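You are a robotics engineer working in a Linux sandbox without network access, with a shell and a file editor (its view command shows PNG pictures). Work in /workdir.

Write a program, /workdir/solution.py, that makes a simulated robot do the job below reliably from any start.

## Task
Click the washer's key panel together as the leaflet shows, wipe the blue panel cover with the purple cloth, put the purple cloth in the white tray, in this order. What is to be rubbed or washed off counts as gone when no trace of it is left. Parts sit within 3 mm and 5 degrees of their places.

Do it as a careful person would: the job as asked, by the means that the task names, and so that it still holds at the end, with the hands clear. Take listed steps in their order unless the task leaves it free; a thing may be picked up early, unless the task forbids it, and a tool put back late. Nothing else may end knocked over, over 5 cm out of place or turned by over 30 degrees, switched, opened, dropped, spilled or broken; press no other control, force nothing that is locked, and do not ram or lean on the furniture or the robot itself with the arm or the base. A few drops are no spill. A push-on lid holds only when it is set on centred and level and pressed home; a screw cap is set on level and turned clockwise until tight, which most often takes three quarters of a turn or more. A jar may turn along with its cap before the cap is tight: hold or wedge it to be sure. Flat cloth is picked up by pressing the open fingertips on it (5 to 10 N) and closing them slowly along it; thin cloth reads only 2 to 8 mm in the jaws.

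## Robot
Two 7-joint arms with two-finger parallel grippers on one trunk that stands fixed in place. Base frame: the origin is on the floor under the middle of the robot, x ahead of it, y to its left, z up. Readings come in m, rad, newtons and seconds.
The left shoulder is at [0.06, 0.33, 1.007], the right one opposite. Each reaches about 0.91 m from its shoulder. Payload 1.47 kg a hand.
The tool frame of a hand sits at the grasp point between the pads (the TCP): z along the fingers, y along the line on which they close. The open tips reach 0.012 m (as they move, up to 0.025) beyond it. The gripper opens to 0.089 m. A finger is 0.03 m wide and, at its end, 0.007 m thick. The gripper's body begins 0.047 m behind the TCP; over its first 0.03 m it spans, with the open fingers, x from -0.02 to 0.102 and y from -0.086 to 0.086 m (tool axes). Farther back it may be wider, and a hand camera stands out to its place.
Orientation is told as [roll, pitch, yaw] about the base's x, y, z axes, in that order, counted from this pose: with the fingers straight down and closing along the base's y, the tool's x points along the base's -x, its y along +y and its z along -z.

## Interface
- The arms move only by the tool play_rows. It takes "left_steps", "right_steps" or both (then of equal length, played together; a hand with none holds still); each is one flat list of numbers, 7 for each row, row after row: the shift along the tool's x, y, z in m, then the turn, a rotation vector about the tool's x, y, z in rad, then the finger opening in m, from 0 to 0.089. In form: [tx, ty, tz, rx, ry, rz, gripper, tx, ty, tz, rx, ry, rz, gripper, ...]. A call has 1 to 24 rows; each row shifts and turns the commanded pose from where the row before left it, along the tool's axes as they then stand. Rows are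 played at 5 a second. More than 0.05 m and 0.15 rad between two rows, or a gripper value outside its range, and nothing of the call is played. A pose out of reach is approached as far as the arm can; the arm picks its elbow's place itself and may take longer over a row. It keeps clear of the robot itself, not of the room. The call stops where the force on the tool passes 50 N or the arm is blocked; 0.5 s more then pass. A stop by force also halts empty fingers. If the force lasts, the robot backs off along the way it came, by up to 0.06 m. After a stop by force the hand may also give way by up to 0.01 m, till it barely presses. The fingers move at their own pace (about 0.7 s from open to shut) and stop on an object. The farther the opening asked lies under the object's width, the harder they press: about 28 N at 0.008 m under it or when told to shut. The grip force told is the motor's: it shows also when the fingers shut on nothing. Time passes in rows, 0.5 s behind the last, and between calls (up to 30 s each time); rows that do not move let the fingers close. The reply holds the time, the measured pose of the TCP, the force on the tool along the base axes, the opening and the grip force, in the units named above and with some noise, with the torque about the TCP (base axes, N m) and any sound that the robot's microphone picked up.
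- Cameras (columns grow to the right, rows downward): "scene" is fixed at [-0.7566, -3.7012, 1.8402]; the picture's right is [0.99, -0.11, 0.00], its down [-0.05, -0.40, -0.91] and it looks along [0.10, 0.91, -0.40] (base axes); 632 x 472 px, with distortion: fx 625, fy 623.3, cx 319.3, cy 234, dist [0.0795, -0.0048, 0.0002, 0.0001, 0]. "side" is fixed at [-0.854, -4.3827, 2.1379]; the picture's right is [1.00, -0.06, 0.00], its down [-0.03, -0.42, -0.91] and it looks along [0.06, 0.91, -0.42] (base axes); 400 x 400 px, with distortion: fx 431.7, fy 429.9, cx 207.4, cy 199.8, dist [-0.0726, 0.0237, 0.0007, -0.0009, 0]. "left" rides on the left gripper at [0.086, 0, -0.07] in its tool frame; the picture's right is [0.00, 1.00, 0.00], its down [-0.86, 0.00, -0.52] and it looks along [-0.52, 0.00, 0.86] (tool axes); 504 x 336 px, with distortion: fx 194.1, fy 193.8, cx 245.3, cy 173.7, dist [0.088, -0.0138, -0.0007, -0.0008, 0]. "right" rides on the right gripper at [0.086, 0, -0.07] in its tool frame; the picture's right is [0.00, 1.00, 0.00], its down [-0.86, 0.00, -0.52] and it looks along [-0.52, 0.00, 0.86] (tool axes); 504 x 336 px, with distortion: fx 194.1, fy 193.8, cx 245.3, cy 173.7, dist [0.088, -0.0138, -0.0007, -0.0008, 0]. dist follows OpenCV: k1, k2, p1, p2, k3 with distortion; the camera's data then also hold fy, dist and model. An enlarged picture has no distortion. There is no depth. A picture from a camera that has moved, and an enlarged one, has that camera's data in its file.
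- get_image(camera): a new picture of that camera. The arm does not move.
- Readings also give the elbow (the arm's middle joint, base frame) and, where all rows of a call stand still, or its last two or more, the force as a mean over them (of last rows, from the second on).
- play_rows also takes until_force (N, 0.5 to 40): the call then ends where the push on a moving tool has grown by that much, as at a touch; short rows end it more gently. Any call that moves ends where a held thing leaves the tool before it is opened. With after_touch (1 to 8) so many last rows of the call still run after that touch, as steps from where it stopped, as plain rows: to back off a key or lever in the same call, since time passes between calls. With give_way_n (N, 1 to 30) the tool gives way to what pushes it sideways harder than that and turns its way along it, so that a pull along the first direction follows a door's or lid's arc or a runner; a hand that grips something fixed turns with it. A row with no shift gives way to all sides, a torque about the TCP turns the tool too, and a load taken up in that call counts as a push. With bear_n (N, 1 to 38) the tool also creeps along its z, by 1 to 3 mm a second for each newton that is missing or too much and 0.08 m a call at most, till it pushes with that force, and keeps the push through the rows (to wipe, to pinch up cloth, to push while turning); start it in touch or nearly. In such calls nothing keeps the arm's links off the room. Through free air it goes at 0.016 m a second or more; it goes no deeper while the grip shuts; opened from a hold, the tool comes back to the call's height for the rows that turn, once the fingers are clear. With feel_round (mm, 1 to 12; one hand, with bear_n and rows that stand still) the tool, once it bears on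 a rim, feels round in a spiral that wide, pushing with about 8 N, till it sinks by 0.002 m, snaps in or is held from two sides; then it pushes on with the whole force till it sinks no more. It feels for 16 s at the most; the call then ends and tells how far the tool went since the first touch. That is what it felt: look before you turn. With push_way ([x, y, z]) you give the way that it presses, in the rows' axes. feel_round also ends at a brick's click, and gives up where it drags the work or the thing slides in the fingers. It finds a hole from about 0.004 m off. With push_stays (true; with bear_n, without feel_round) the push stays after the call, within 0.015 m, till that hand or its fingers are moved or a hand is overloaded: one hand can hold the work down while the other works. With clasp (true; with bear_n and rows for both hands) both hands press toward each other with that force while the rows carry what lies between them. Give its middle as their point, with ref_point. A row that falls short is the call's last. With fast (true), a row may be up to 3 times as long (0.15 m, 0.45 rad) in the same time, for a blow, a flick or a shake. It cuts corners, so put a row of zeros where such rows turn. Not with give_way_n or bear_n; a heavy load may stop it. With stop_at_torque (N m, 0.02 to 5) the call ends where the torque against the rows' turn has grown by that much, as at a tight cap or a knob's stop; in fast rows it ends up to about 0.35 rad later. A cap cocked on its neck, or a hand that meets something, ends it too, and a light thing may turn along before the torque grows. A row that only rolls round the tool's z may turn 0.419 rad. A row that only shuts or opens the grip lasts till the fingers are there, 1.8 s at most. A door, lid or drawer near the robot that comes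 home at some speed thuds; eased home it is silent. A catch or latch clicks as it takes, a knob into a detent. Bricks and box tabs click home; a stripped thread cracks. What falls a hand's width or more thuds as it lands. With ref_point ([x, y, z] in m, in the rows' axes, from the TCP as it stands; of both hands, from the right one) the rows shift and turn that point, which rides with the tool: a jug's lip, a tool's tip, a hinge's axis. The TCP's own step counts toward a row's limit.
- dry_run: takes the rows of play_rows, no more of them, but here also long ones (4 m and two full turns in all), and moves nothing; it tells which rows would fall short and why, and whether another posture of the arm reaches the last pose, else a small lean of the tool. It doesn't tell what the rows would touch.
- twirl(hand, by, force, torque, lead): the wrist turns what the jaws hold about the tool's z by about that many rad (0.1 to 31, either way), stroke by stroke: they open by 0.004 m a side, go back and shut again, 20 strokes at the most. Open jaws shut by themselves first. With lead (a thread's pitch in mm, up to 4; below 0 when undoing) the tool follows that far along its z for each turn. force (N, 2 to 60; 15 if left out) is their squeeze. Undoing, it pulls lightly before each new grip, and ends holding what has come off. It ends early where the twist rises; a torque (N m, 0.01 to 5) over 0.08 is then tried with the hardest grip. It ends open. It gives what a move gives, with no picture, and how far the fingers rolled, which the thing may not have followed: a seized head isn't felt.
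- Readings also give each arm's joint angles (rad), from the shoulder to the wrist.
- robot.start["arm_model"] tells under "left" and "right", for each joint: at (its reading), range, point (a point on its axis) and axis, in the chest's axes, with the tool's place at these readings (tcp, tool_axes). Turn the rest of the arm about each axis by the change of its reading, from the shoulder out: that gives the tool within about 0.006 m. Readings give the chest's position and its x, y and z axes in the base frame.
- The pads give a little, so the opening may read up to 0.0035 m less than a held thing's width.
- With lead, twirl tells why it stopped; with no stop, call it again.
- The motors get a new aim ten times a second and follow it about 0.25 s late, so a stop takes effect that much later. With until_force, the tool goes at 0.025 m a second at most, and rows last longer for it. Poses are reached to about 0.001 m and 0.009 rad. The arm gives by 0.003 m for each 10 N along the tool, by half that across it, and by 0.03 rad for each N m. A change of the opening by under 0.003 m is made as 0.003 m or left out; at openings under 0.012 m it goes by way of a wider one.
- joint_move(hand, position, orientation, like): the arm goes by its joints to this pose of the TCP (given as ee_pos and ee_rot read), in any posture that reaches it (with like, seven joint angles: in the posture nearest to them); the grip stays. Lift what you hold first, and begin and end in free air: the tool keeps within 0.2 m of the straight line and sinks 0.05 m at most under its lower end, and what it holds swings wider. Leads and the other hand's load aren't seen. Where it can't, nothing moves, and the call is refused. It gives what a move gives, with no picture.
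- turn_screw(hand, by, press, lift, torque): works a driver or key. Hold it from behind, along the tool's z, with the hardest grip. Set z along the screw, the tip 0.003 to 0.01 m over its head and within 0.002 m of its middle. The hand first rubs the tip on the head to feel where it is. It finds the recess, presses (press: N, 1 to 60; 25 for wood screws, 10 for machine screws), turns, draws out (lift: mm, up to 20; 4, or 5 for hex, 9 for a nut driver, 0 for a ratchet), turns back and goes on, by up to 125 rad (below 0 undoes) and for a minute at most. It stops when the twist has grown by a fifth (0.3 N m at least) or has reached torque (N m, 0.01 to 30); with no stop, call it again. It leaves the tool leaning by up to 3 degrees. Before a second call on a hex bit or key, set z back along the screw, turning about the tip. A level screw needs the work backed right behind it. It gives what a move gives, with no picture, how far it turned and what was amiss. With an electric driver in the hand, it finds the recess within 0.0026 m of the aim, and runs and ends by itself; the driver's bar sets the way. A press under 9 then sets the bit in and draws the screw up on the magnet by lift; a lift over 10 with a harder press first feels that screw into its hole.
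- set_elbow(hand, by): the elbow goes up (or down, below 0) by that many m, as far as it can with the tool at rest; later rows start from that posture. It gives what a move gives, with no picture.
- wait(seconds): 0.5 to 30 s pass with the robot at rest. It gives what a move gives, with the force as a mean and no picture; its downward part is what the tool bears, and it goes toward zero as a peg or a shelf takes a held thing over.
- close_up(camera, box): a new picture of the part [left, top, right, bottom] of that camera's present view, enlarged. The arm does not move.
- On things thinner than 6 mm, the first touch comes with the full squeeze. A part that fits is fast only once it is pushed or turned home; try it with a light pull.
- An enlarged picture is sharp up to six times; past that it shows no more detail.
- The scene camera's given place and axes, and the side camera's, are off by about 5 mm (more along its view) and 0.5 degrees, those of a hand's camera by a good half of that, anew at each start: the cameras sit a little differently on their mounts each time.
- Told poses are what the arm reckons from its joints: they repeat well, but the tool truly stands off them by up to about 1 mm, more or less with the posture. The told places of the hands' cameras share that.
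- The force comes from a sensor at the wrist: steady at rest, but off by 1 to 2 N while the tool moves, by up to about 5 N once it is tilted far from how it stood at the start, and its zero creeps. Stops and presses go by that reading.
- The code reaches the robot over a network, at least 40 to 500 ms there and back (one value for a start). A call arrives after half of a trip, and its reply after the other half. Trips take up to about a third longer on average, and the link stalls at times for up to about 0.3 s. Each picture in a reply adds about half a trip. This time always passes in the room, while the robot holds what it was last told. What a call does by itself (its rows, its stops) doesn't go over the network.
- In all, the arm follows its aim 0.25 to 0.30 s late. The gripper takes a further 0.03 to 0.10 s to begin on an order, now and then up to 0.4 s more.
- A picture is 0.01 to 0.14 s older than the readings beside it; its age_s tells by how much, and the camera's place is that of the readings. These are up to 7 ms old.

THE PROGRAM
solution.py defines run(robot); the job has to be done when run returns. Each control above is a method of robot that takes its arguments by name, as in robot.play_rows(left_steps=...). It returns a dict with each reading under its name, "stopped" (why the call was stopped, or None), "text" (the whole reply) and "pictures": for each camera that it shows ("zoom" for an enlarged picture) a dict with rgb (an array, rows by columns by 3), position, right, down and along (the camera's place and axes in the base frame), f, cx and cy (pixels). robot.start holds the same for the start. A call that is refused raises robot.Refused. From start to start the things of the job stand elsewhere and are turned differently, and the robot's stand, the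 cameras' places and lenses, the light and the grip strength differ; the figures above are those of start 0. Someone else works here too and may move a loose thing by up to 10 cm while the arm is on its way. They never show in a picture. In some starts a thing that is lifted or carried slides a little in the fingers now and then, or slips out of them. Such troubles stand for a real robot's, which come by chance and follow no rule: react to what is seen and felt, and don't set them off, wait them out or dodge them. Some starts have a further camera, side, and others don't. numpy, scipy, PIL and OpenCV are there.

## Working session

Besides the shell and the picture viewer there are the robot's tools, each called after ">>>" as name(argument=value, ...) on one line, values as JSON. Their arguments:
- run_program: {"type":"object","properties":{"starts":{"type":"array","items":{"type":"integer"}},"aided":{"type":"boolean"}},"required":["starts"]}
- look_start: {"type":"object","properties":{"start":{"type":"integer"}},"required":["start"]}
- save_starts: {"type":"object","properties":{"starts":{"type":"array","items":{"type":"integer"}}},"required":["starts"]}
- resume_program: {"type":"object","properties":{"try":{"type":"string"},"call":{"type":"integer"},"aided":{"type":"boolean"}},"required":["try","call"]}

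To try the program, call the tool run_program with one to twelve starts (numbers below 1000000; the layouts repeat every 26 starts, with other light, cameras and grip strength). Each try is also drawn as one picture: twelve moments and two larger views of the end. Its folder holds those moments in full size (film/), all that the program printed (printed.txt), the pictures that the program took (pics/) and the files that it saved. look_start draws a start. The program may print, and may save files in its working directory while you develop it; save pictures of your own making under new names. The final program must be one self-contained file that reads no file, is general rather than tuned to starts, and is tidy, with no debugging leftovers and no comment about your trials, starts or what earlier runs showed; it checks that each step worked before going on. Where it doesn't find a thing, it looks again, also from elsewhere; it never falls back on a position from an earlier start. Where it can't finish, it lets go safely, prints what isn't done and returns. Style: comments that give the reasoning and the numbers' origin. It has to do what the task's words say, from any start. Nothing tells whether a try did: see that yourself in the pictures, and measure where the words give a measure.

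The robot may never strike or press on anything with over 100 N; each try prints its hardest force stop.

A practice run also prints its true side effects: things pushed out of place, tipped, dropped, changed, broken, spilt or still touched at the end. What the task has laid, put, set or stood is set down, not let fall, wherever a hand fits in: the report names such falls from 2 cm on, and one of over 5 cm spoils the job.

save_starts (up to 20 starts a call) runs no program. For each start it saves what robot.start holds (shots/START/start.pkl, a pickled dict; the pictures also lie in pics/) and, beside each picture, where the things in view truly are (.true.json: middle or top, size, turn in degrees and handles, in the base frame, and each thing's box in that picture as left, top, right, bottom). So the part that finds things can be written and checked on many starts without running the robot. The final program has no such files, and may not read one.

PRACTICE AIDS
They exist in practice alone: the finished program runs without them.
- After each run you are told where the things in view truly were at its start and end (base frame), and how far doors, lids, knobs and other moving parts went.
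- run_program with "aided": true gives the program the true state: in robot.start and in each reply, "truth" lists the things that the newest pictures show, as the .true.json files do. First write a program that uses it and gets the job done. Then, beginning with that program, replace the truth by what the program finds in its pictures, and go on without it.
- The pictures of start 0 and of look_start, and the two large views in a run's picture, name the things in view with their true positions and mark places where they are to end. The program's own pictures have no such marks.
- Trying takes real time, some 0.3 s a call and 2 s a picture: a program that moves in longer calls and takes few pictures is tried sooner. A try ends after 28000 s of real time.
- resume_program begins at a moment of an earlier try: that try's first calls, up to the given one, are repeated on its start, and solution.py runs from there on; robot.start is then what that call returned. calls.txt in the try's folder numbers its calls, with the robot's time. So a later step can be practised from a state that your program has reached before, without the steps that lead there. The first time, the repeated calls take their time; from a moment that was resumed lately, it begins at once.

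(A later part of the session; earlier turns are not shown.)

View /workdir/pics/a.png

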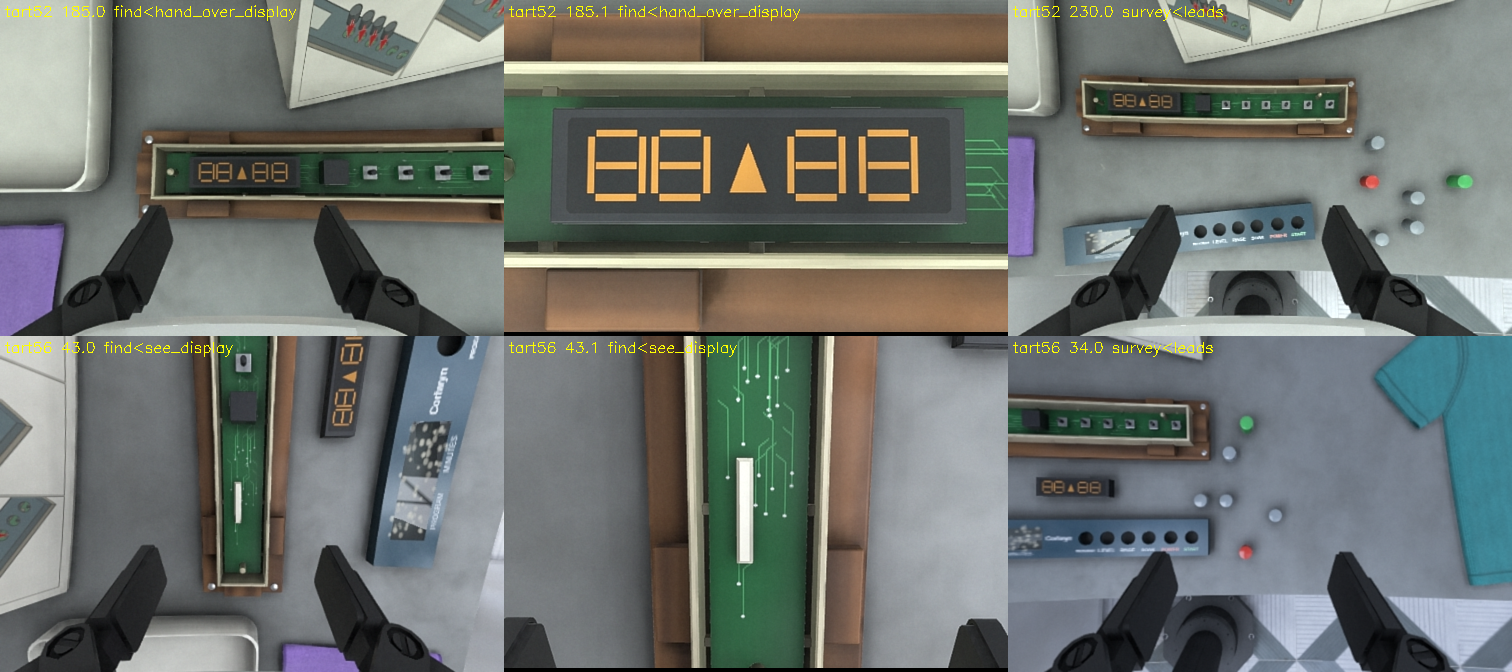

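```bash
cd /workdir; ls; wc -l src/*.py; cat src/a_geometry.py src/b_vision.py
```

```text
__pycache__
build.sh
dev
lay.py
pics
runs
shots
solution.py
src
src_v1
start0
  145 src/a_geometry.py
  311 src/b_vision.py
   76 src/c_parts.py
  379 src/d_hand.py
  272 src/e_find.py
  497 src/f_job.py
 1680 total
"""Click the washer's key panel together, wipe its cover, and lay the cloth in the tray.

The leaflet's order: circuit board on the shell's two pins, display on the board's header,
cover on the shell, four silver caps in the first four holes, then red (POWER) and green (START).

Only the hand cameras are used. A part is first found by its colour, then measured by fitting
a model of its edges. Each hand measures its own targets, so that the small errors of its arm
cancel between the thing it holds and the place where that thing goes.

Poses are in metres in the base frame. Figures on a part are in millimetres in its own frame:
u along it (from the display's end to the keys' end), v across it, w up from its underside.
"""
from itertools import chain, product

import cv2
import numpy as np
from scipy.optimize import least_squares
from scipy.spatial import ConvexHull
from scipy.spatial.transform import Rotation

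MM = 0.001
DEG = np.pi / 180
UP = np.array([0.0, 0.0, 1.0])
norm = np.linalg.norm


class Trouble(Exception):
    """A step cannot be finished; the text says why."""


# ---------------------------------------------------------------------------------- geometry

def turn(vector):
    return Rotation.from_rotvec(vector).as_matrix()


def turn_of(matrix):
    return Rotation.from_matrix(matrix).as_rotvec()


def unit(vector):
    return vector / norm(vector, axis=-1, keepdims=True)


def wrap(angle):
    return (angle + np.pi) % (2 * np.pi) - np.pi


class Pose:
    """A frame: axes R and origin t."""

    def __init__(self, R=np.eye(3), t=(0, 0, 0)):
        self.R, self.t = np.array(R, float), np.array(t, float)

    @staticmethod
    def flat(x, y, z, yaw=0.0):
        return Pose(turn(UP * yaw), (x, y, z))

    def __matmul__(self, other):
        return Pose(self.R @ other.R, self.t + self.R @ other.t)

    def inverse(self):
        return Pose(self.R.T, -self.R.T @ self.t)

    def carry(self, points):
        return points @ self.R.T + self.t

    def at(self, u=0, v=0, w=0):
        return self.carry(np.array([u, v, w]) * MM)

    def moved(self, u=0, v=0, w=0):
        return Pose(self.R, self.at(u, v, w))

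    def shifted(self, step):
        return Pose(self.R, self.t + step)

    def turned(self, vector, pivot=(0, 0, 0)):
        """Turned about its own axes through one of its points."""
        R = self.R @ turn(vector)
        return Pose(R, self.at(*pivot) - R @ np.array(pivot) * MM)

    def levelled(self):
        return Pose.flat(*self.t, self.yaw)

    def place_of(self, point):
        """(u, v, w) of a point of the base frame."""
        return (point - self.t) @ self.R / MM

    def near(self, other, distance, angle=np.pi):
        return norm(self.t - other.t) <= distance and norm(turn_of(self.R.T @ other.R)) <= angle

    @property
    def yaw(self):
        return np.arctan2(self.R[1, 0], self.R[0, 0])

    @property
    def slant(self):
        return np.arccos(np.clip(self.R[2, 2], -1, 1))


# ------------------------------------------------------------------------- the gripper's shape

FINGERS_DOWN = np.diag([1.0, -1.0, -1.0])   # with the camera on the far side of the fingers
CAMERA = Pose(turn(turn_of([[0, -0.856, -0.517], [1, 0, 0], [0, -0.517, 0.856]])), (0.086, 0, -0.07))
WIDE_OPEN = 0.089


def attitude(heading=0.0, tilt=0.0, lean=0.0):
    """Tool axes: the camera's side faces the heading, and the fingers tilt toward it.

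    The tilt is about the line on which the fingers close, so the pads stay upright. At 31
    degrees the camera looks straight down. A lean tips the pads too and only serves reach.
    """
    return Rotation.from_euler("ZYX", [heading, -tilt, lean]).as_matrix() @ FINGERS_DOWN


def angles_of(R):
    return Rotation.from_matrix(R @ FINGERS_DOWN).as_euler("ZYX") * [1, -1, 1]


def tip_reach(gap):
    """How far the tips stand beyond the TCP: they swing on 55 mm links, from 12 to 25 mm."""
    return np.sqrt(0.055 ** 2 - (gap / 2 - 0.0089) ** 2) - 0.030


def fingers_at(point, R, gap):
    """Tool pose that puts the lowest edge of the tilted, 30 mm wide fingers at a point."""
    side = 0.015 * np.clip(-R[2, 0] / 0.05, -1, 1)
    return Pose(R, point - R @ [side, 0, tip_reach(gap)])


# Balls (x, y, z, radius) round the fingers, the gripper's body, the camera and the wrist.
BULK = np.array([(0, y, z, 0.03) for y, z in ((0.035, 0), (-0.035, 0), (0.06, -0.06), (-0.06, -0.06))]
                + [(0.08, 0, -0.075, 0.035), (0, 0, -0.247, 0.05)])
WORKSPACE = 0.53    # how far to the left the hand may go: there the table ends at a wall


def side_room(tool):
    return WORKSPACE - (tool.carry(BULK[:, :3])[:, 1] + BULK[:, 3]).max()


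def camera_over(point, distance, heading=0.0, tilt=31 * DEG):
    """Tool pose from which the camera looks at a point."""
    R = attitude(heading, tilt)
    return Pose(R, point - R @ (CAMERA.t + distance * CAMERA.R[:, 2]))


# ---------------------------------------------------------------------------------- pictures

class Shot:
    """One picture of a hand camera, with the camera's corrected pose."""

    def __init__(self, picture, gap, mount, tint):
        self.rgb = picture["rgb"].astype(np.float32)
        self.focal = np.array([picture["f"], picture.get("fy", picture["f"])])
        self.centre = np.array([picture["cx"], picture["cy"]])
        self.lens = np.array(picture.get("dist", np.zeros(5)), float)
        axes = np.column_stack([picture["right"], picture["down"], picture["along"]])
        self.told = Pose(turn(turn_of(axes)), picture["position"])
        self.pose = self.told @ mount
        self.tint = tint
        self.channels = {"any": self.rgb}
        # The fingers and the gripper's body hide part of the view: keep their outlines.
        tip = tip_reach(gap)
        profile = ((-1, 1), (9, 1), (-1, -60), (22, -30), (40, -45), (45, -60))
        bodies = [[(x, side * (gap / 2 + y * MM), tip + z * MM) for x in (-0.016, 0.016) for y, z in profile]
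                  for side in (1, -1)]
        bodies.append([(x, y, z) for x in (-0.02, 0.025) for y in (-0.1, 0.1) for z in (-0.044, -0.06)])
        self.hidden = []
        for body in bodies:
            q = (CAMERA @ mount).inverse().carry(np.array(body))
            self.hidden.append(ConvexHull(q[:, :2] / q[:, 2:]).equations)

    def rays(self, points):
        q = (points - self.pose.t) @ self.pose.R
        return q[..., :2] / np.maximum(q[..., 2:], 1e-3), q[..., 2]

    def project(self, points):
        x, y = np.moveaxis(self.rays(points)[0], -1, 0)
        k1, k2, p1, p2, _ = self.lens
        r2 = np.minimum(x * x + y * y, 3.5)   # beyond the picture's corner the lens formula folds back
        k = 1 + k1 * r2 + k2 * r2 * r2
        bent = np.stack([x * k + 2 * p1 * x * y + p2 * (r2 + 2 * x * x),
                         y * k + p1 * (r2 + 2 * y * y) + 2 * p2 * x * y], -1)
        return bent * self.focal + self.centre

    def sees(self, points, margin=0.0):
        rays, depth = self.rays(points)
        pixels = self.project(points)
        seen = (depth > 0.02) & ((pixels > 4) & (pixels < np.array(self.rgb.shape[1::-1]) - 5)).all(-1)
        for outline in self.hidden:
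            seen &= (rays @ outline[:, :2].T + outline[:, 2]).max(-1) > margin / np.maximum(depth, 0.02)
        return seen

    def channel(self, name):
        if name not in self.channels:
            self.channels[name] = self.rgb @ np.array(CONTRASTS[name], np.float32)
        return self.channels[name]

    def colours(self, points):
        """Brightness, red and blue of a grid of points: logarithms, relative to the grey table.

        Ratios to the table take out the colour cast and the exposure of each camera.
        """
        pixels = self.project(points).astype(np.float32)
        soft = cv2.GaussianBlur(self.rgb, (0, 0), 0.6)
        r, g, b = np.moveaxis(np.log(cv2.remap(soft, pixels[..., 0], pixels[..., 1], cv2.INTER_LINEAR) + 8), -1, 0)
        return np.stack([(r + g + b) / 3, r - g, b - g], -1) - self.tint


# Mixes of red, green and blue in which a shape is brighter than what lies round it.
CONTRASTS = {"light": (1 / 3, 1 / 3, 1 / 3), "dark": (-1 / 3, -1 / 3, -1 / 3),
             "green": (-0.5, 1, -0.5), "not green": (0.5, -1, 0.5),
             "blue": (-1, 0, 1), "not blue": (1, 0, -1), "dark or not blue": (0.7, 0, -1)}


# -------------------------------------------------------------------- measuring by the edges

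def rectangle(u, v, length, width, w):
    return np.array([(u + a * length / 2, v + b * width / 2, w)
                     for a, b in ((-1, -1), (1, -1), (1, 1), (-1, 1))]) * MM


def circle(u, v, diameter, w):
    a = np.arange(32) * np.pi / 16
    return np.column_stack([u + diameter / 2 * np.cos(a), v + diameter / 2 * np.sin(a), w + 0 * a]) * MM


def grid(us, vs, w):
    """Places (u, v, w), in rows and columns."""
    return np.stack(np.meshgrid(us, vs, [w]), -1)[:, :, 0]


class Shape:
    """One outline on a part: a flat loop, or the silhouette of the body spanned by several."""

    def __init__(self, contrast, *loops):
        self.contrast, self.solid, self.corners = contrast, len(loops) > 1, np.vstack(loops)
        self.length = np.ptp(self.corners[:, 0])

    def outline(self, eye):
        """Evenly spaced points of the outline as seen from a point, with its direction there."""
        corners = self.corners
        if self.solid:
            axis = unit(np.clip(eye, corners.min(0), corners.max(0)) - eye + 1e-9)
            across = unit(np.cross(axis, [0.31, 0.83, 0.46]))
            rays = corners - eye
            seen = np.column_stack([rays @ across, rays @ np.cross(across, axis)])
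            corners = corners[ConvexHull(seen / np.maximum(rays @ axis, 1e-6)[:, None]).vertices]
        sides = np.roll(corners, -1, 0) - corners
        ends = np.r_[0, np.cumsum(norm(sides, axis=1))]
        count = max(16, int(ends[-1] / (2 * MM if self.length > 0.05 else MM)))
        along = (np.arange(count) + 0.5) * ends[-1] / count
        i = np.searchsorted(ends, along) - 1
        return corners[i] + unit(sides[i]) * (along - ends[i])[:, None], unit(sides[i])


def find_edges(shapes, pose, shot, reach):
    """For each visible outline point, the best edge of the picture within reach across it."""
    found = []
    eye = pose.inverse().carry(shot.pose.t)
    for number, shape in enumerate(shapes):
        points, directions = shape.outline(eye)
        seen = shot.sees(pose.carry(points), 0.7 * reach)
        if seen.sum() < 2:
            continue
        points, directions = points[seen], directions[seen]
        pixels = shot.project(pose.carry(points))
        along = unit(shot.project(pose.carry(points + 1e-4 * directions)) - pixels)
        across = np.column_stack([-along[:, 1], along[:, 0]])
        scale = shot.focal[0] / shot.rays(pose.carry(points))[1]
        span = np.maximum(reach * scale, 2.0)[:, None]
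        half = int(min(np.ceil(2 * span.max()), 40))
        offsets = np.linspace(-1, 1, 2 * half + 1) * span
        image = shot.channel(shape.contrast)

        def sample(offset):
            places = [(pixels[:, None] + across[:, None] * offset[..., None] + side * along[:, None])
                      .astype(np.float32) for side in (-1.5, 0, 1.5)]
            return np.mean([cv2.remap(image, q[..., 0], q[..., 1], cv2.INTER_CUBIC,
                                      borderMode=cv2.BORDER_REPLICATE) for q in places], 0)

        width = np.maximum(0.75, span / half)
        step = sample(offsets - width) - sample(offsets + width)
        if step.ndim == 3:
            step = np.sqrt((step ** 2).mean(-1))
        peak = (step[:, 1:-1] >= step[:, :-2]) & (step[:, 1:-1] >= step[:, 2:])
        merit = step[:, 1:-1] * np.exp(-0.5 * (offsets[:, 1:-1] / span) ** 2)
        row, best = np.arange(len(points)), np.argmax(np.where(peak, merit, -1e3), 1) + 1
        before, top, after = step[row, best - 1], step[row, best], step[row, best + 1]
        between = np.clip(0.5 * (before - after) / np.minimum(before - 2 * top + after, -1e-6), -1, 1)
        offset = offsets[row, best] + between * span[:, 0] / half
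        strength = np.where(peak[row, best - 1] & (top > 3), top, 0)   # 3 grey levels: the grain
        # The two ends of a long outline count as features of their own.
        end = np.sign(points[:, 0]) * (abs(directions[:, 1]) > 0.7) * (shape.length > 0.15)
        found.append((points, pixels + across * offset[:, None], across, scale, strength, 3 * number + end))
    return [np.concatenate(column) for column in zip(*found)]


class Fit:
    """The pose at which a part's outlines lie best on the edges of some pictures.

    slack: how far the pose may be off in u, v, w (mm) and about these axes through the pivot
    (degrees). reaches: how far (mm) edges are looked for, round after round.
    share: the part of the visible outline that ends up on an edge. A right pose has 0.7 to 1, a
    wrong one under 0.4, unless it is merely shifted along a row of like features; then an end
    and a feature of the row find no edges, and count as `lost` (one alone may just be hidden).
    closeness: like share, but to 0.15 mm; it ranks poses whose outlines differ only a little.
    """

    def __init__(self, shapes, start, shots, slack, reaches=(5, 3, 1.5, 0.8), pivot=(0, 0, 0)):
        self.pose, self.share, self.closeness, self.count, self.lost = start, 0.0, 0.0, 0, 0
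        prior = np.diag((np.array(slack) * np.repeat([MM, DEG], 3)) ** -2)
        x = np.zeros(6)

        def pose_of(change):
            return start.turned(change[3:], pivot).shifted(start.R @ change[:3])

        def misses(change):
            pose = pose_of(change)
            return np.concatenate([((shot.project(pose.carry(e[0])) - e[1]) * e[2]).sum(1) / e[3]
                                   for shot, e in edges])

        for reach in reaches:
            edges = [(shot, find_edges(shapes, pose_of(x), shot, reach * MM)) for shot in shots]
            edges = [(shot, e) for shot, e in edges if e]
            if not edges:
                return
            scale, strength, feature = (np.concatenate([e[i] for _, e in edges]) for i in (3, 4, 5))
            noise = np.hypot(0.25 / scale, 0.05 * MM)   # a quarter pixel, and the model's own error
            for i, narrow in enumerate((0.6, 0.4, 0.3, 0.2, 0.2)):
                miss = misses(x)
                if i % 3 == 0:
                    slope = np.column_stack([(misses(x + 1e-5 * d) - miss) / 1e-5 for d in np.eye(6)])
                stray = miss / np.maximum(narrow * reach * MM, 1.5 * noise)
                weight = np.minimum(strength / 12, 1) / (2 * noise * (1 + stray ** 2)) ** 2
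                self.information = slope.T @ (slope * weight[:, None])
                x = x - np.linalg.solve(self.information + prior, slope.T @ (weight * miss) + prior @ x)
        miss = np.where(strength > 0, np.abs(misses(x)), 1)
        met = miss < np.maximum(0.4 * MM, 0.6 / scale)
        self.closeness = np.exp(-0.5 * (miss / (0.15 * MM)) ** 2).mean()
        self.pose, self.share, self.count = pose_of(x), met.mean(), int(met.sum())
        features = (met[feature == k] for k in set(feature))
        self.lost = sum(len(points) >= 14 and points.mean() < 0.3 for points in features)

    @property
    def sure(self):
        return self.share > 0.55 and self.lost < 2 and self.count >= 40


def camera_mount(sightings):
    """Where a camera really sits on its hand, from one thing at rest seen from several sides.

    sightings: (camera pose as told, Fit made with that pose). Returns the correction, the
    thing's pose, and the largest miss in units of what the fit and the arm (0.3 mm, 0.1
    degrees between postures) leave open.
    """
    weights = []
    for camera, seen in sightings:
        lever = np.eye(6)
        lever[:3, 3:] = np.cross(seen.pose.t - (camera @ CAMERA.inverse()).t, np.eye(3))
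        axes = np.kron(np.eye(2), seen.pose.R)
        spread = 9 * axes @ np.linalg.inv(seen.information + np.eye(6)) @ axes.T
        spread += lever @ np.diag(np.repeat([0.3 * MM, 0.1 * DEG], 3) ** 2) @ lever.T
        weights.append(np.linalg.cholesky(np.linalg.inv(spread)).T)

    def unpack(x):
        first = sightings[0][1].pose
        return Pose(turn(x[3:6]), x[:3]), Pose(turn(x[9:]) @ first.R, first.t + x[6:9])

    def misses(x):
        mount, thing = unpack(x)
        out = []
        for (camera, seen), weight in zip(sightings, weights):
            looks = camera @ (camera @ mount).inverse() @ thing
            out.append(weight @ np.r_[looks.t - seen.pose.t, turn_of(looks.R @ seen.pose.R.T)])
        return np.r_[np.concatenate(out), x[:3] / (5 * MM), x[3:6] / (0.6 * DEG)]   # the mount's stated error

    best = least_squares(misses, np.zeros(12), x_scale=1e-3)
    return (*unpack(best.x), np.abs(best.fun).max())


# ------------------------------------------------------------------------- finding by colour

def ramp(value, zero, one):
    return np.clip((value - zero) / (one - zero), 0, 1)


def disc(size):
    return cv2.getStructuringElement(cv2.MORPH_ELLIPSE, (size, size))


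def hue_like(colours, hue, spread, least):
    """1 where a colour has this hue (degrees in the red-blue plane) and at least this strength."""
    red, blue = colours[..., 1], colours[..., 2]
    off = wrap(np.arctan2(blue, red) - hue * DEG) / (spread * DEG)
    return np.exp(-off ** 4) * ramp(np.hypot(red, blue), 0.8 * least, 1.2 * least)


def pale_like(colours, blueness):
    """1 where a colour is light and only just bluer (below 0: warmer) than the table."""
    light, red, blue = np.moveaxis(colours, -1, 0)
    share = (blue - red) / blueness
    return ramp(share, 0.25, 0.6) * ramp(share, 2, 1.5) * ramp(light, -0.3, -0.1) * ramp(abs(red + blue), 0.12, 0.08)


class Plan:
    """A picture laid flat on a level plane, 2 mm to the cell, over all the table within reach."""

    CELL = 2 * MM

    def __init__(self, shot, height):
        x, y = np.meshgrid(np.arange(0.49, 1.06, self.CELL), np.arange(-0.56, 0.56, self.CELL), indexing="ij")
        self.shot, self.points = shot, np.stack([x, y, height + 0 * x], -1)
        self.seen = shot.sees(self.points, 2 * MM)
        self.colours = shot.colours(self.points)

    def cells(self, points):
        index = np.round((points[..., :2] - self.points[0, 0, :2]) / self.CELL).astype(int)
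        return tuple(np.moveaxis(np.clip(index, 0, np.array(self.seen.shape) - 1), -1, 0))

    def matches(self, part, count):
        """Likely places of a part, best first: its colour inside its outline, and none just outside.

        Unseen cells count neither way, so a part that is half hidden is still placed rightly.
        """
        vote = ((part.colour(self.colours) - 0.35) * self.seen).astype(np.float32)
        half = np.array(part.size[:2]) / 2
        reach = int((norm(half) + 10) * MM / self.CELL)
        x, y = np.mgrid[-reach:reach + 1, -reach:reach + 1] * self.CELL / MM
        round_part = half[0] == half[1]
        yaws = [0.0] if round_part else np.arange(0, np.pi, 8 / half[0])   # the ends move 8 mm a step
        best, best_yaw = np.full(vote.shape, -1.0), np.zeros(vote.shape)
        for yaw in yaws:
            u, v = x * np.cos(yaw) + y * np.sin(yaw), y * np.cos(yaw) - x * np.sin(yaw)
            beyond = np.hypot(u, v) - half[0] if round_part else np.maximum(abs(u) - half[0], abs(v) - half[1])
            inside, outside = beyond < 0, (beyond > 2) & (beyond < 9)
            pattern = (inside / inside.sum() - 0.6 * outside / outside.sum()).astype(np.float32)
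            score = cv2.filter2D(vote, -1, pattern, borderType=cv2.BORDER_CONSTANT)
            best_yaw[score > best] = yaw
            best = np.maximum(best, score)
        places = []
        while len(places) < count and best.max() > 0.2:
            cell = np.unravel_index(np.argmax(best), best.shape)
            places.append((best[cell], Pose.flat(*self.points[cell], best_yaw[cell])))
            best[norm(self.points - self.points[cell], axis=-1) < max(2 * half[1], half[0]) * MM] = -1
        return places

    def room(self, centre=UP, radius=0.0):
        """For each cell, the distance to the nearest one that is not seen to be bare table.
        What is within the radius of the centre does not count."""
        soft = cv2.GaussianBlur(self.colours, (0, 0), 1)
        bare = self.seen & (norm(soft[..., 1:], axis=-1) < 0.05) & (soft[..., 0] > -0.5) & (soft[..., 0] < 0.35)
        bare |= norm((self.points - centre)[..., :2], axis=-1) < radius
        bare = cv2.medianBlur(bare.astype(np.uint8), 3)
        return cv2.distanceTransform(bare, cv2.DIST_L2, 5) * self.CELL
```

```bash
cd /workdir; cat src/c_parts.py src/d_hand.py
```

```text
# --------------------------------------------------------------------------------- the parts
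# Sizes and colours were measured in close pictures of the parts. Hues are angles in the plane of
# log(red/green) and log(blue/green); strengths allow for glare, which halves them.

class Part:
    """size: (u, v, w); face: w of the surface that shows the colour; details: the places worth
    enlarging; width: what the jaws read when they hold it; top: a flat place to press on."""

    def __init__(self, name, size, face, colour, shapes, details=(), width=0, top=None):
        self.name, self.size, self.face, self.colour = name, size, face, colour
        self.shapes, self.details, self.width, self.top = shapes, details, width * MM, top


KEYS = (10, 40, 70, 100, 133, 165)   # u of the six switches and of the holes over them
PINS = ((-172, 0), (149, 12.5))
RELAY = -22.8                        # u of the relay, the one tall block on the board
HEADER = -105                        # u of the header and of the window over it

SHELL = Part(
    "beige shell", (374, 50, 24), 20, lambda c: hue_like(c, 280, 22, 0.12),
    [Shape("light", rectangle(0, 0, 374, 50, 24)), Shape("dark", rectangle(0, 0, 368, 44, 24))]
    + [Shape("light", circle(u, v, 6, 21.3)) for u, v in PINS],
    details=[rectangle(u, 0, 90, 64, 24) for u in (-155, 155)])

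BOARD_BUT_RELAY = (
    [Shape("green", rectangle(0, 0, 360, 38, 0), rectangle(0, 0, 360, 38, 1.6)),
     Shape("not green", rectangle(HEADER, 5, 40, 6, 1.6), rectangle(HEADER, 5, 40, 6, 5),
           rectangle(HEADER, 5, 37.6, 3.6, 6.2))]
    + [Shape("not green", circle(u, v, 7.2, 1.6)) for u, v in PINS]
    + [Shape("light", rectangle(u, 0, 12.1, 12.1, 7.4)) for u in KEYS])

BOARD = Part(
    "green circuit board", (360, 38, 15), 2, lambda c: hue_like(c, 210, 18, 0.25),
    BOARD_BUT_RELAY
    + [Shape("not green", rectangle(RELAY, 0, 21.8, 21.8, 1.6), rectangle(RELAY, 0, 21.8, 21.8, 14.6))],
    width=22, top=(RELAY, 0, 14.6))

DIGITS = ([Shape("not blue", np.array([(-6.9, -6.7, 12), (2.1, -6.7, 12), (-2.4, 5.6, 12)]) * MM)]
          + [Shape("blue", rectangle(u, v, 10.5, 6.05, 12))
             for u in (-34.25, -18.7, 14.05, 31.45) for v in (-3.9, 3.85)])

DISPLAY = Part(
    "black display", (100, 28, 12), 12,
    lambda c: np.maximum(ramp(c[..., 0], -0.3, -0.5) * ramp(norm(c[..., 1:], axis=-1), 0.2, 0.1),
                         hue_like(c, 303, 14, 0.15)),
    [Shape("any", rectangle(0, 0, 100, 28, 0), rectangle(0, 0, 100, 28, 12))] + DIGITS,
    details=[rectangle(0, 0, 120, 50, 12)], width=28, top=(0, 0, 12))

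COVER = Part(
    "blue cover", (381, 57, 14), 14, lambda c: hue_like(c, 142, 20, 0.11),
    [Shape("blue", rectangle(0, 0, 381, 57, 14))]
    + [Shape("dark or not blue", circle(u, 0, 21, 14)) for u in KEYS],
    details=[rectangle(90, 0, 215, 75, 14)], width=57, top=(-12, 0, 14))

# The caps differ only in colour.
CAP = Part(
    "cap", (20, 20, 20), 17, None,
    [Shape("any", circle(0, 0, 18.8, 0), circle(0, 0, 20, 0.8), circle(0, 0, 20, 18.2),
           circle(0, 0, 19.2, 18.7), circle(0, 0, 6, 20)),
     Shape("any", circle(0, 0, 19.7, 18.4))],
    details=[rectangle(0, 0, 50, 50, 10)], width=19.5)
CAP_MIDDLE = (0, 0, 10)
SILVER, RED, GREEN = (
    Part(name, CAP.size, CAP.face, colour, CAP.shapes, CAP.details)
    for name, colour in (("silver cap", lambda c: pale_like(c, 0.115)),
                         ("red cap", lambda c: hue_like(c, 355, 18, 0.4)),
                         ("green cap", lambda c: hue_like(c, 215, 18, 0.35))))
CAPS = (SILVER, SILVER, SILVER, SILVER, RED, GREEN)   # hole by hole, as the leaflet shows them

TRAY = Part(
    "white tray", (235, 180, 30), 30, lambda c: pale_like(c, -0.06),
    [Shape("any", rectangle(0, 0, 235, 180, 30))])

CLOTH = Part("purple cloth", (180, 90, 6), 6, lambda c: hue_like(c, 67, 22, 0.25), [])


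# ---------------------------------------------------------------------------------- the hands

class Grip:
    """How a hand takes a part: the tool's attitude in the part's frame, the point (u, v, w) for
    the fingers' lowest edge, and the opening (mm) on the way down and for letting go."""

    def __init__(self, part, heading, tilt, point, opening, release=None):
        self.part, self.R, self.point = part, attitude(heading * DEG, tilt * DEG), np.array(point, float)
        self.opening, self.release = opening * MM, (release or opening) * MM

    def tool(self, pose):
        return pose @ fingers_at(self.point * MM, self.R, self.part.width)

    def stance(self, pose):
        """60 mm higher and a little back, the camera sees the part past the fingers. The arm
        stands nearly as it will for the grip, so its errors are the same for both."""
        tool = self.tool(pose.levelled())
        return tool.shifted(0.06 * UP - 0.025 * unit(tool.R[:, 0] * [1, 1, 0]))


# The board is thin and fits the shell closely, so it is carried by its relay.
BOARD_GRIP = Grip(BOARD, 90, 15, (RELAY, -12.5, 3.6), 30)
# The fingertips go 5 mm into the shell with the display: 28 + 2 * 7 of its 44 mm. Opened by more
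# than 1 mm in there, they wedge and lift the shell.
DISPLAY_GRIP = Grip(DISPLAY, 0, 20, (-5, 0, 7), 45, release=28.6)
# Tilted along the cover, the left hand reaches the shell and its camera sees the holes.
COVER_GRIP = Grip(COVER, 0, 30, (-35, 0, 2), 75)
# 24 degrees bring the first hole within the right hand's reach. Next to a fitted cap there are
# 10 mm for a finger.
CAP_GRIP = Grip(CAP, 0, 24, (-4, 0, 8.5), 32, release=22.5)


class Hand:
    """One arm with its gripper, its wrist sensor and its camera."""

    def __init__(self, robot, side):
        self.robot, self.side = robot, side
        self.outward = 1 if side == "left" else -1
        self.shoulder = np.array(robot.start["chest position"]) + [0.06, 0.33 * self.outward, 0]
        self.mount, self.tint = Pose(), np.zeros(3)
        self.table = 0.74       # a usual table's height, for the first look; then measured
        self.part = None        # what the hand holds ...
        self.held = Pose()      # ... how that sits in the tool's frame ...
        self.origin = Pose()    # ... and the tool's pose when it took it
        self.snaps = 0
        self.other, self.parked = None, False
        self.read(robot.start)
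        self.aim, self.opening = self.pose, WIDE_OPEN

    def read(self, reply):
        turned = Rotation.from_euler("xyz", reply[self.side + "_ee_rot"]).as_matrix()
        self.pose = Pose(turned @ np.diag([-1.0, 1.0, -1.0]), reply[self.side + "_ee_pos"])
        self.gap = reply[self.side + "_finger_gap"]
        self.force = np.array(reply[self.side + "_wrist_force"])
        self.joints, self.elbow = reply[self.side + "_joint angles"], reply[self.side + "_elbow"]
        self.stopped = reply["stopped"] or ("out of reach" if "out of reach" in reply["text"] else None)
        self.snaps += any("snap" in line for line in reply["text"].split("\n") if line.startswith("heard"))

    # ---- moving

    def wrist(self, tool):
        """The wrist as seen from the shoulder. By the arm's model it is 0.247 m behind the TCP
        and 0.076 m off the tool's axis, on the shoulder's side."""
        fingers = tool.R[:, 2]
        line = tool.t - 0.247 * fingers - self.shoulder
        return line - 0.076 * unit(line - fingers * (line @ fingers))

    def spare_reach(self, tool):
        """How far the arm (0.297 + 0.351 m) is from being stretched out, or the hand from the wall;
        below 0, do not go there. The last joint turns about 135 degrees either way from ahead."""
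        if abs(angles_of(tool.R)[0]) > 132 * DEG:
            return -1.0
        return min(0.645 - norm(self.wrist(tool)), side_room(tool))

    def wrist_bend(self, tool):
        """The angle between forearm and fingers with the elbow up; it counts against the pose
        once the fingers rise above the forearm's line. Near 0 the wrist may flip over."""
        wrist = self.wrist(tool)
        at_wrist = np.arccos(min((0.351 ** 2 + wrist @ wrist - 0.297 ** 2) / (2 * 0.351 * norm(wrist)), 1))
        dip = at_wrist + 12.7 * DEG - np.arcsin(unit(wrist)[2])   # the forearm is cranked by 12.7 degrees
        out = unit(wrist * [1, 1, 0])
        above, aside = tool.R[:, 2] @ (np.sin(dip) * out + np.cos(dip) * UP), tool.R[:, 2] @ np.cross(UP, out)
        return np.hypot(above, aside) - 2 * max(above, 0)

    def ease(self, tool):
        """Ranks poses: first by reach, then by the wrist's bend; easy ones rank alike."""
        return min(self.spare_reach(tool), 0.005), min(self.wrist_bend(tool), 0.3)

    def view_of(self, point, distance, heading=0, tilt=31):
        """A pose from which the camera looks at a point, as near that tilt as the arm likes."""
        views = [camera_over(point, distance, heading * DEG, other * DEG)
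                 for other in sorted(range(-9, 52, 5), key=lambda other: abs(other - tilt))]
        return max(views, key=self.ease)

    def rows(self, *poses, step=0.045, rest=3):
        """Rows from the present aim through some poses, halting at each so no corner is cut.

        Heading, tilt and lean change evenly, so the hand never turns round the back.
        """
        rows, last = [], self.aim
        for goal in poses:
            start, first = last, angles_of(last.R)
            change = angles_of(goal.R) - first
            count = int(np.ceil(max(norm(goal.t - start.t) / step, np.abs(change).sum() / 0.14) - 1e-6))
            for share in np.arange(1, count + 1) / max(count, 1):
                pose = Pose(attitude(*(first + share * change)), start.t + share * (goal.t - start.t))
                if side_room(pose) < min(side_room(last), -0.01):
                    raise Trouble("the left hand would come too near the wall")
                rows.append([*last.R.T @ (pose.t - last.t), *turn_of(last.R.T @ pose.R), self.opening])
                last = pose
            rows += self.still(1 if count and rest else 0)
        return rows + self.still(max(rest - 1, 0))

    def still(self, count):
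        return [[0, 0, 0, 0, 0, 0, self.opening]] * count

    def send(self, rows, **options):
        self.parked = False
        for first in range(0, len(rows), 24):
            batch = np.array(rows[first:first + 24], float)
            self.read(self.robot.play_rows(**{self.side + "_steps": batch.ravel().tolist()}, **options))
            for row in batch:
                self.aim = self.aim @ Pose(turn(row[3:6]), row[:3])
            if self.stopped:
                self.aim = self.pose   # a stop also sets the robot's aim to where the hand is
                break

    def play(self, rows, **options):
        """Play rows; False if they were stopped. Raises Trouble when what was held is gone."""
        self.send(rows, **options)
        if self.part and not self.holds(self.part):
            name, self.part = self.part.name, None
            raise Trouble(f"the {name} slipped out of the fingers")
        if self.stopped == "out of reach":
            raise Trouble(f"the {self.side} arm cannot reach that far")
        return not self.stopped

    def move(self, *poses, step=0.045):
        """Move through free air, and make sure of having arrived."""
        if not self.play(self.rows(*poses, step=step)):
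            if "left the tool" not in self.stopped or not self.play(self.rows(poses[-1], step=step)):
                raise Trouble(f"the {self.side} arm was stopped: {self.stopped}")
        miss = self.pose.t - self.aim.t
        if norm(miss) > 6 * MM:
            self.aim = self.pose
            raise Trouble(f"the {self.side} arm cannot get where it should")
        # Readings are rounded and the joints stick a little: trust aim and reading by halves.
        self.aim = Pose(turn(turn_of(self.pose.R @ self.aim.R.T) / 2) @ self.aim.R, self.aim.t + miss / 2)

    def nudge(self, goal):
        """Steps under 1 mm or 0.4 degrees are lost in the joints' friction: go by a detour."""
        self.move(goal.turned(np.array([1, 1, 2]) * DEG).shifted(6 * MM * UP), goal)

    def rise(self, height, step=0.015):
        self.move(self.aim.shifted(height * UP), step=step)

    def lifted(self, pose, height):
        """A pose raised to at least this height over the table, and drawn in if the arm is too short."""
        pose = pose.shifted(UP * max(0, self.table + height - pose.t[2]))
        wrist = self.wrist(pose)
        return pose.shifted(-unit(wrist * [1, 1, 0]) * max(norm(wrist) - 0.642, 0))

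    def travel(self, goal, opening=WIDE_OPEN):
        """Go over all that stands on the table, with the other arm out of the way. The finished
        panel is 48 mm high, and the tips are up to 30 mm under the TCP."""
        if not self.other.parked:
            self.other.park()
        if self.aim.t[2] < self.table + 0.085:
            self.move(self.lifted(self.aim, 0.09), step=0.02)
        if abs(self.joints[2]) > 1.1 or abs(self.joints[4]) > 2 or abs(self.elbow[1]) > 0.44:
            self.park()
        if not self.part:
            self.opening = opening
        # Turning far while tilted far would take the fingers through the forearm's line.
        (first, tilt, _), (last, next_tilt, _) = angles_of(self.aim.R), angles_of(goal.R)
        detour = []
        if abs(last - first) > 45 * DEG and max(tilt, next_tilt) > 40 * DEG:
            heading, place = (first, self.aim.t) if tilt > next_tilt else (last, goal.t)
            detour = [self.lifted(Pose(attitude(heading, 15 * DEG), place), 0.09)]
        self.move(*detour, self.lifted(goal, 0.09), goal)

    def park(self):
        """Get out of the way, and into a plain posture: with many moves the elbow drifts sideways,
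        till the shoulder or the wrist flips over and comes near the end of its range."""
        if self.aim.t[2] < self.table + 0.15:   # a joint move may sink by 0.05 m
            self.send(self.rows(self.lifted(self.aim, 0.09), self.lifted(self.aim, 0.16), step=0.03))
        self.read(self.robot.joint_move(hand=self.side, position=[0.52, 0.35 * self.outward, self.table + 0.22],
                                        orientation=[0, 0, np.pi], like=[0, 0.1, 0, 2, 0, 1.1, 0]))
        self.aim, self.parked = self.pose, not self.stopped
        if self.stopped:
            raise Trouble(f"the {self.side} arm was stopped: {self.stopped}")

    def face_forward(self):
        """Roll the hand so that its camera is on the far side, the way its last joint allows."""
        model = self.robot.start["arm_model"][self.side]
        sense = np.sign(np.dot(model["axis"][6], model["tool_axes"][2]))
        heading = angles_of(self.pose.R)[0]
        roll = min((heading, heading - np.copysign(2 * np.pi, heading)), key=lambda a: abs(self.joints[6] + sense * a))
        self.play([[0, 0, 0, 0, 0, roll / 10, self.opening]] * 10 + self.still(2))

    # ---- feeling

    def touch(self, depth, newtons=3, step=0.002, way=-UP):
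        """Advance until something pushes back; True if it did."""
        for _ in range(2):
            goal = self.aim.shifted(way * depth)
            if self.play(self.rows(goal, step=step, rest=0), until_force=newtons):
                return False
            if "left the tool" not in self.stopped:
                break
            depth = (goal.t - self.pose.t) @ way
        return True

    def give(self):
        """How the arm yields to a force at the tool (m/N), as measured by pressing on the table.

        It is soft this far out, and a push from below also bends it outward.
        """
        out = (self.pose.t - self.shoulder) * [1, 1, 0]
        softness, out = (norm(out) / 0.72) ** 1.3 * MM, unit(out)
        axes = np.array([out, np.cross(UP, out), UP])
        return softness * axes.T @ np.array([[0.6, 0, 0.33], [0, 0.7, 0], [0.33, 0, 0.97]]) @ axes

    def bear(self, newtons, zero):
        """Change the aim so that the hand presses straight down with this force."""
        missing = UP * newtons - (self.force - zero)
        self.play(self.rows(self.aim.shifted(-self.give() @ missing), step=0.003))

    def feel_for(self, top, R, spread=0.0):
        """Set the fingertips lightly on a place. Returns what the sensor reads in free air."""
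        self.travel(fingers_at(top + 0.011 * UP, R, spread), spread)
        self.play(self.still(1))
        zero = self.force
        if not self.touch(0.022, 2, 0.001):
            raise Trouble("the fingertips find nothing where the part was seen")
        self.play(self.still(3))
        return zero

    def press_home(self, top, R, levels):
        """Press a part with the closed fingertips, harder step by step, till it snaps; True if it did.

        `top` is where its top belongs. If it was that low from the first touch on, and bears the
        whole force in silence, it had snapped before.
        """
        before, zero = self.snaps, self.feel_for(top, R)
        height = self.pose.t[2]
        for newtons in levels:
            # The catches take within 2 mm: far more means that something else is yielding.
            if self.snaps > before or height - self.pose.t[2] > 4 * MM:
                break
            self.bear(newtons, zero)
        self.bear(1, zero)
        off = np.array([height, self.pose.t[2]]) - fingers_at(top, R, 0).t[2]
        self.rise(0.015)
        return self.snaps > before or abs(off).max() < 3.5 * MM

    def drag(self, top, R, spread, way, twist=0.0):
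        """Draw a part along by its top: the pads grip better than what it lies on. The push of
        4 N is renewed every 8 mm, as the part may sink off what it leans on."""
        zero = self.feel_for(top, R, spread)
        count = int(norm(way) / 0.008) + 1
        for _ in range(count):
            self.bear(4, np.r_[self.force[:2], zero[2]])
            goal = Pose(turn(UP * twist / count) @ self.aim.R, self.aim.t + way / count)
            if not self.play(self.rows(goal, step=0.002), until_force=8):
                break

    def wiggle(self, radius, twist=0.0):
        """Rub the held part round in a widening spiral with 3 N, so that it drops into its seat."""
        centre = self.aim.shifted(-self.give() @ UP * 3)
        rows, last = [], self.aim
        for a in np.linspace(0, 5 * np.pi, 21):
            share = a / (5 * np.pi)
            pose = Pose(turn(UP * twist * share * np.sin(1.6 * a)) @ centre.R,
                        centre.t + radius * share * np.array([np.cos(a), np.sin(a), 0]))
            rows.append([*last.R.T @ (pose.t - last.t), *turn_of(last.R.T @ pose.R), self.opening])
            last = pose
        if self.play(rows + self.still(2)):
            self.play(self.rows(self.pose))   # aim at where it has come to rest: that ends the push

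    # ---- holding

    def jaws(self, opening):
        self.opening = opening
        self.play(self.still(4))

    def holds(self, part):
        if part is CLOTH:
            return 1.5 * MM < self.gap < 18 * MM
        return abs(self.gap - part.width) < 3 * MM

    def take(self, pose, grip):
        """Come down round a part, feeling for anything in the way, and close on it."""
        part, tool, up = grip.part, grip.tool(pose), pose.R[:, 2]
        self.opening = grip.opening
        self.move(tool.shifted(0.024 * up))
        if self.touch(0.024, 4, 0.004, -up):
            tips = self.pose.t - fingers_at(np.zeros(3), self.pose.R, self.gap).t
            if pose.place_of(tips)[2] > part.size[2] - 3:
                raise Trouble(f"the fingers met something on the way to the {part.name}")
        self.play(self.still(2))
        self.held, self.origin = self.pose.inverse() @ pose, self.pose
        self.jaws(0)
        if not self.holds(part):
            self.jaws(grip.opening)
            raise Trouble(f"the jaws did not close on the {part.name}")
        self.part = part

    def pinch(self):
        """Press the open fingertips on the cloth with 7 N, close them slowly, and lift it."""
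        if not self.touch(0.075, 3, 0.003):
            raise Trouble("the fingers do not meet the cloth")
        self.origin = self.pose
        self.play(self.still(6), bear_n=7)
        closing = [[0, 0, 0, 0, 0, 0, gap] for gap in np.linspace(self.opening, 0, 21)[1:]]
        self.opening = 0
        self.play(closing + self.still(3), bear_n=7)
        # The press has left the robot's aim under the hand, by what the arm yields to 7 N.
        self.aim = self.pose.shifted(-self.give() @ UP * 7)
        if self.holds(CLOTH):
            self.rise(0.025, 0.008)
        if not self.holds(CLOTH):
            self.jaws(self.gap + 0.02)
            raise Trouble("the fingers did not get hold of the cloth")
        self.part = CLOTH
        self.rise(0.115, 0.02)

    def holding(self):
        return self.pose @ self.held

    def tool_for(self, goal):
        """The tool pose that brings the held part to a pose."""
        return goal @ self.held.inverse()

    def release(self, opening):
        self.part = None
        self.jaws(opening)

    def set_down(self, opening):
        """Lower what is held from about 10 mm till it rests on the table, and let it go."""
        if not self.touch(0.022, 2):
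            raise Trouble(f"the {self.part.name} does not meet the table")
        self.release(opening)

    def withdraw(self):
        """After a mishap: put what is still held back where it was, and get clear."""
        try:
            if self.part:
                top = max(self.aim.t[2], self.origin.t[2]) + 0.02 - self.table
                self.move(self.lifted(self.aim, top), self.lifted(self.origin, top), step=0.02)
                self.move(self.origin.shifted(0.02 * UP), step=0.02)
                self.touch(0.025, step=0.003)
        except Trouble as trouble:
            print(f"  {trouble}")
        if self.part:
            self.release(self.gap + (0.035 if self.part is CLOTH else 0.01))
        if self.aim.t[2] < self.table + 0.085:
            self.send(self.rows(self.lifted(self.aim, 0.09), step=0.01))

    # ---- looking

    def look(self, *regions):
        """A wide picture, and an enlarged one of each region (points in the base frame)."""
        picture = self.robot.get_image(camera=self.side)["pictures"][self.side]
        shots = [Shot(picture, self.gap, self.mount, self.tint)]
        size = np.array(shots[0].rgb.shape[1::-1])
        for region in regions:
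            pixels = np.clip(shots[0].project(region), 0, size)
            half = np.maximum(np.ptp(pixels, axis=0) / 2, size / 12)   # sharp up to six times
            middle = np.clip((pixels.min(0) + pixels.max(0)) / 2, half, size - half)
            box = [int(value) for value in (*middle - half, *middle + half)]
            picture = self.robot.close_up(camera=self.side, box=box)["pictures"]["zoom"]
            shots.append(Shot(picture, self.gap, self.mount, self.tint))
        return shots

    def look_at(self, part, pose, *more):
        return self.look(*(pose.carry(detail) for detail in part.details), *more)
```

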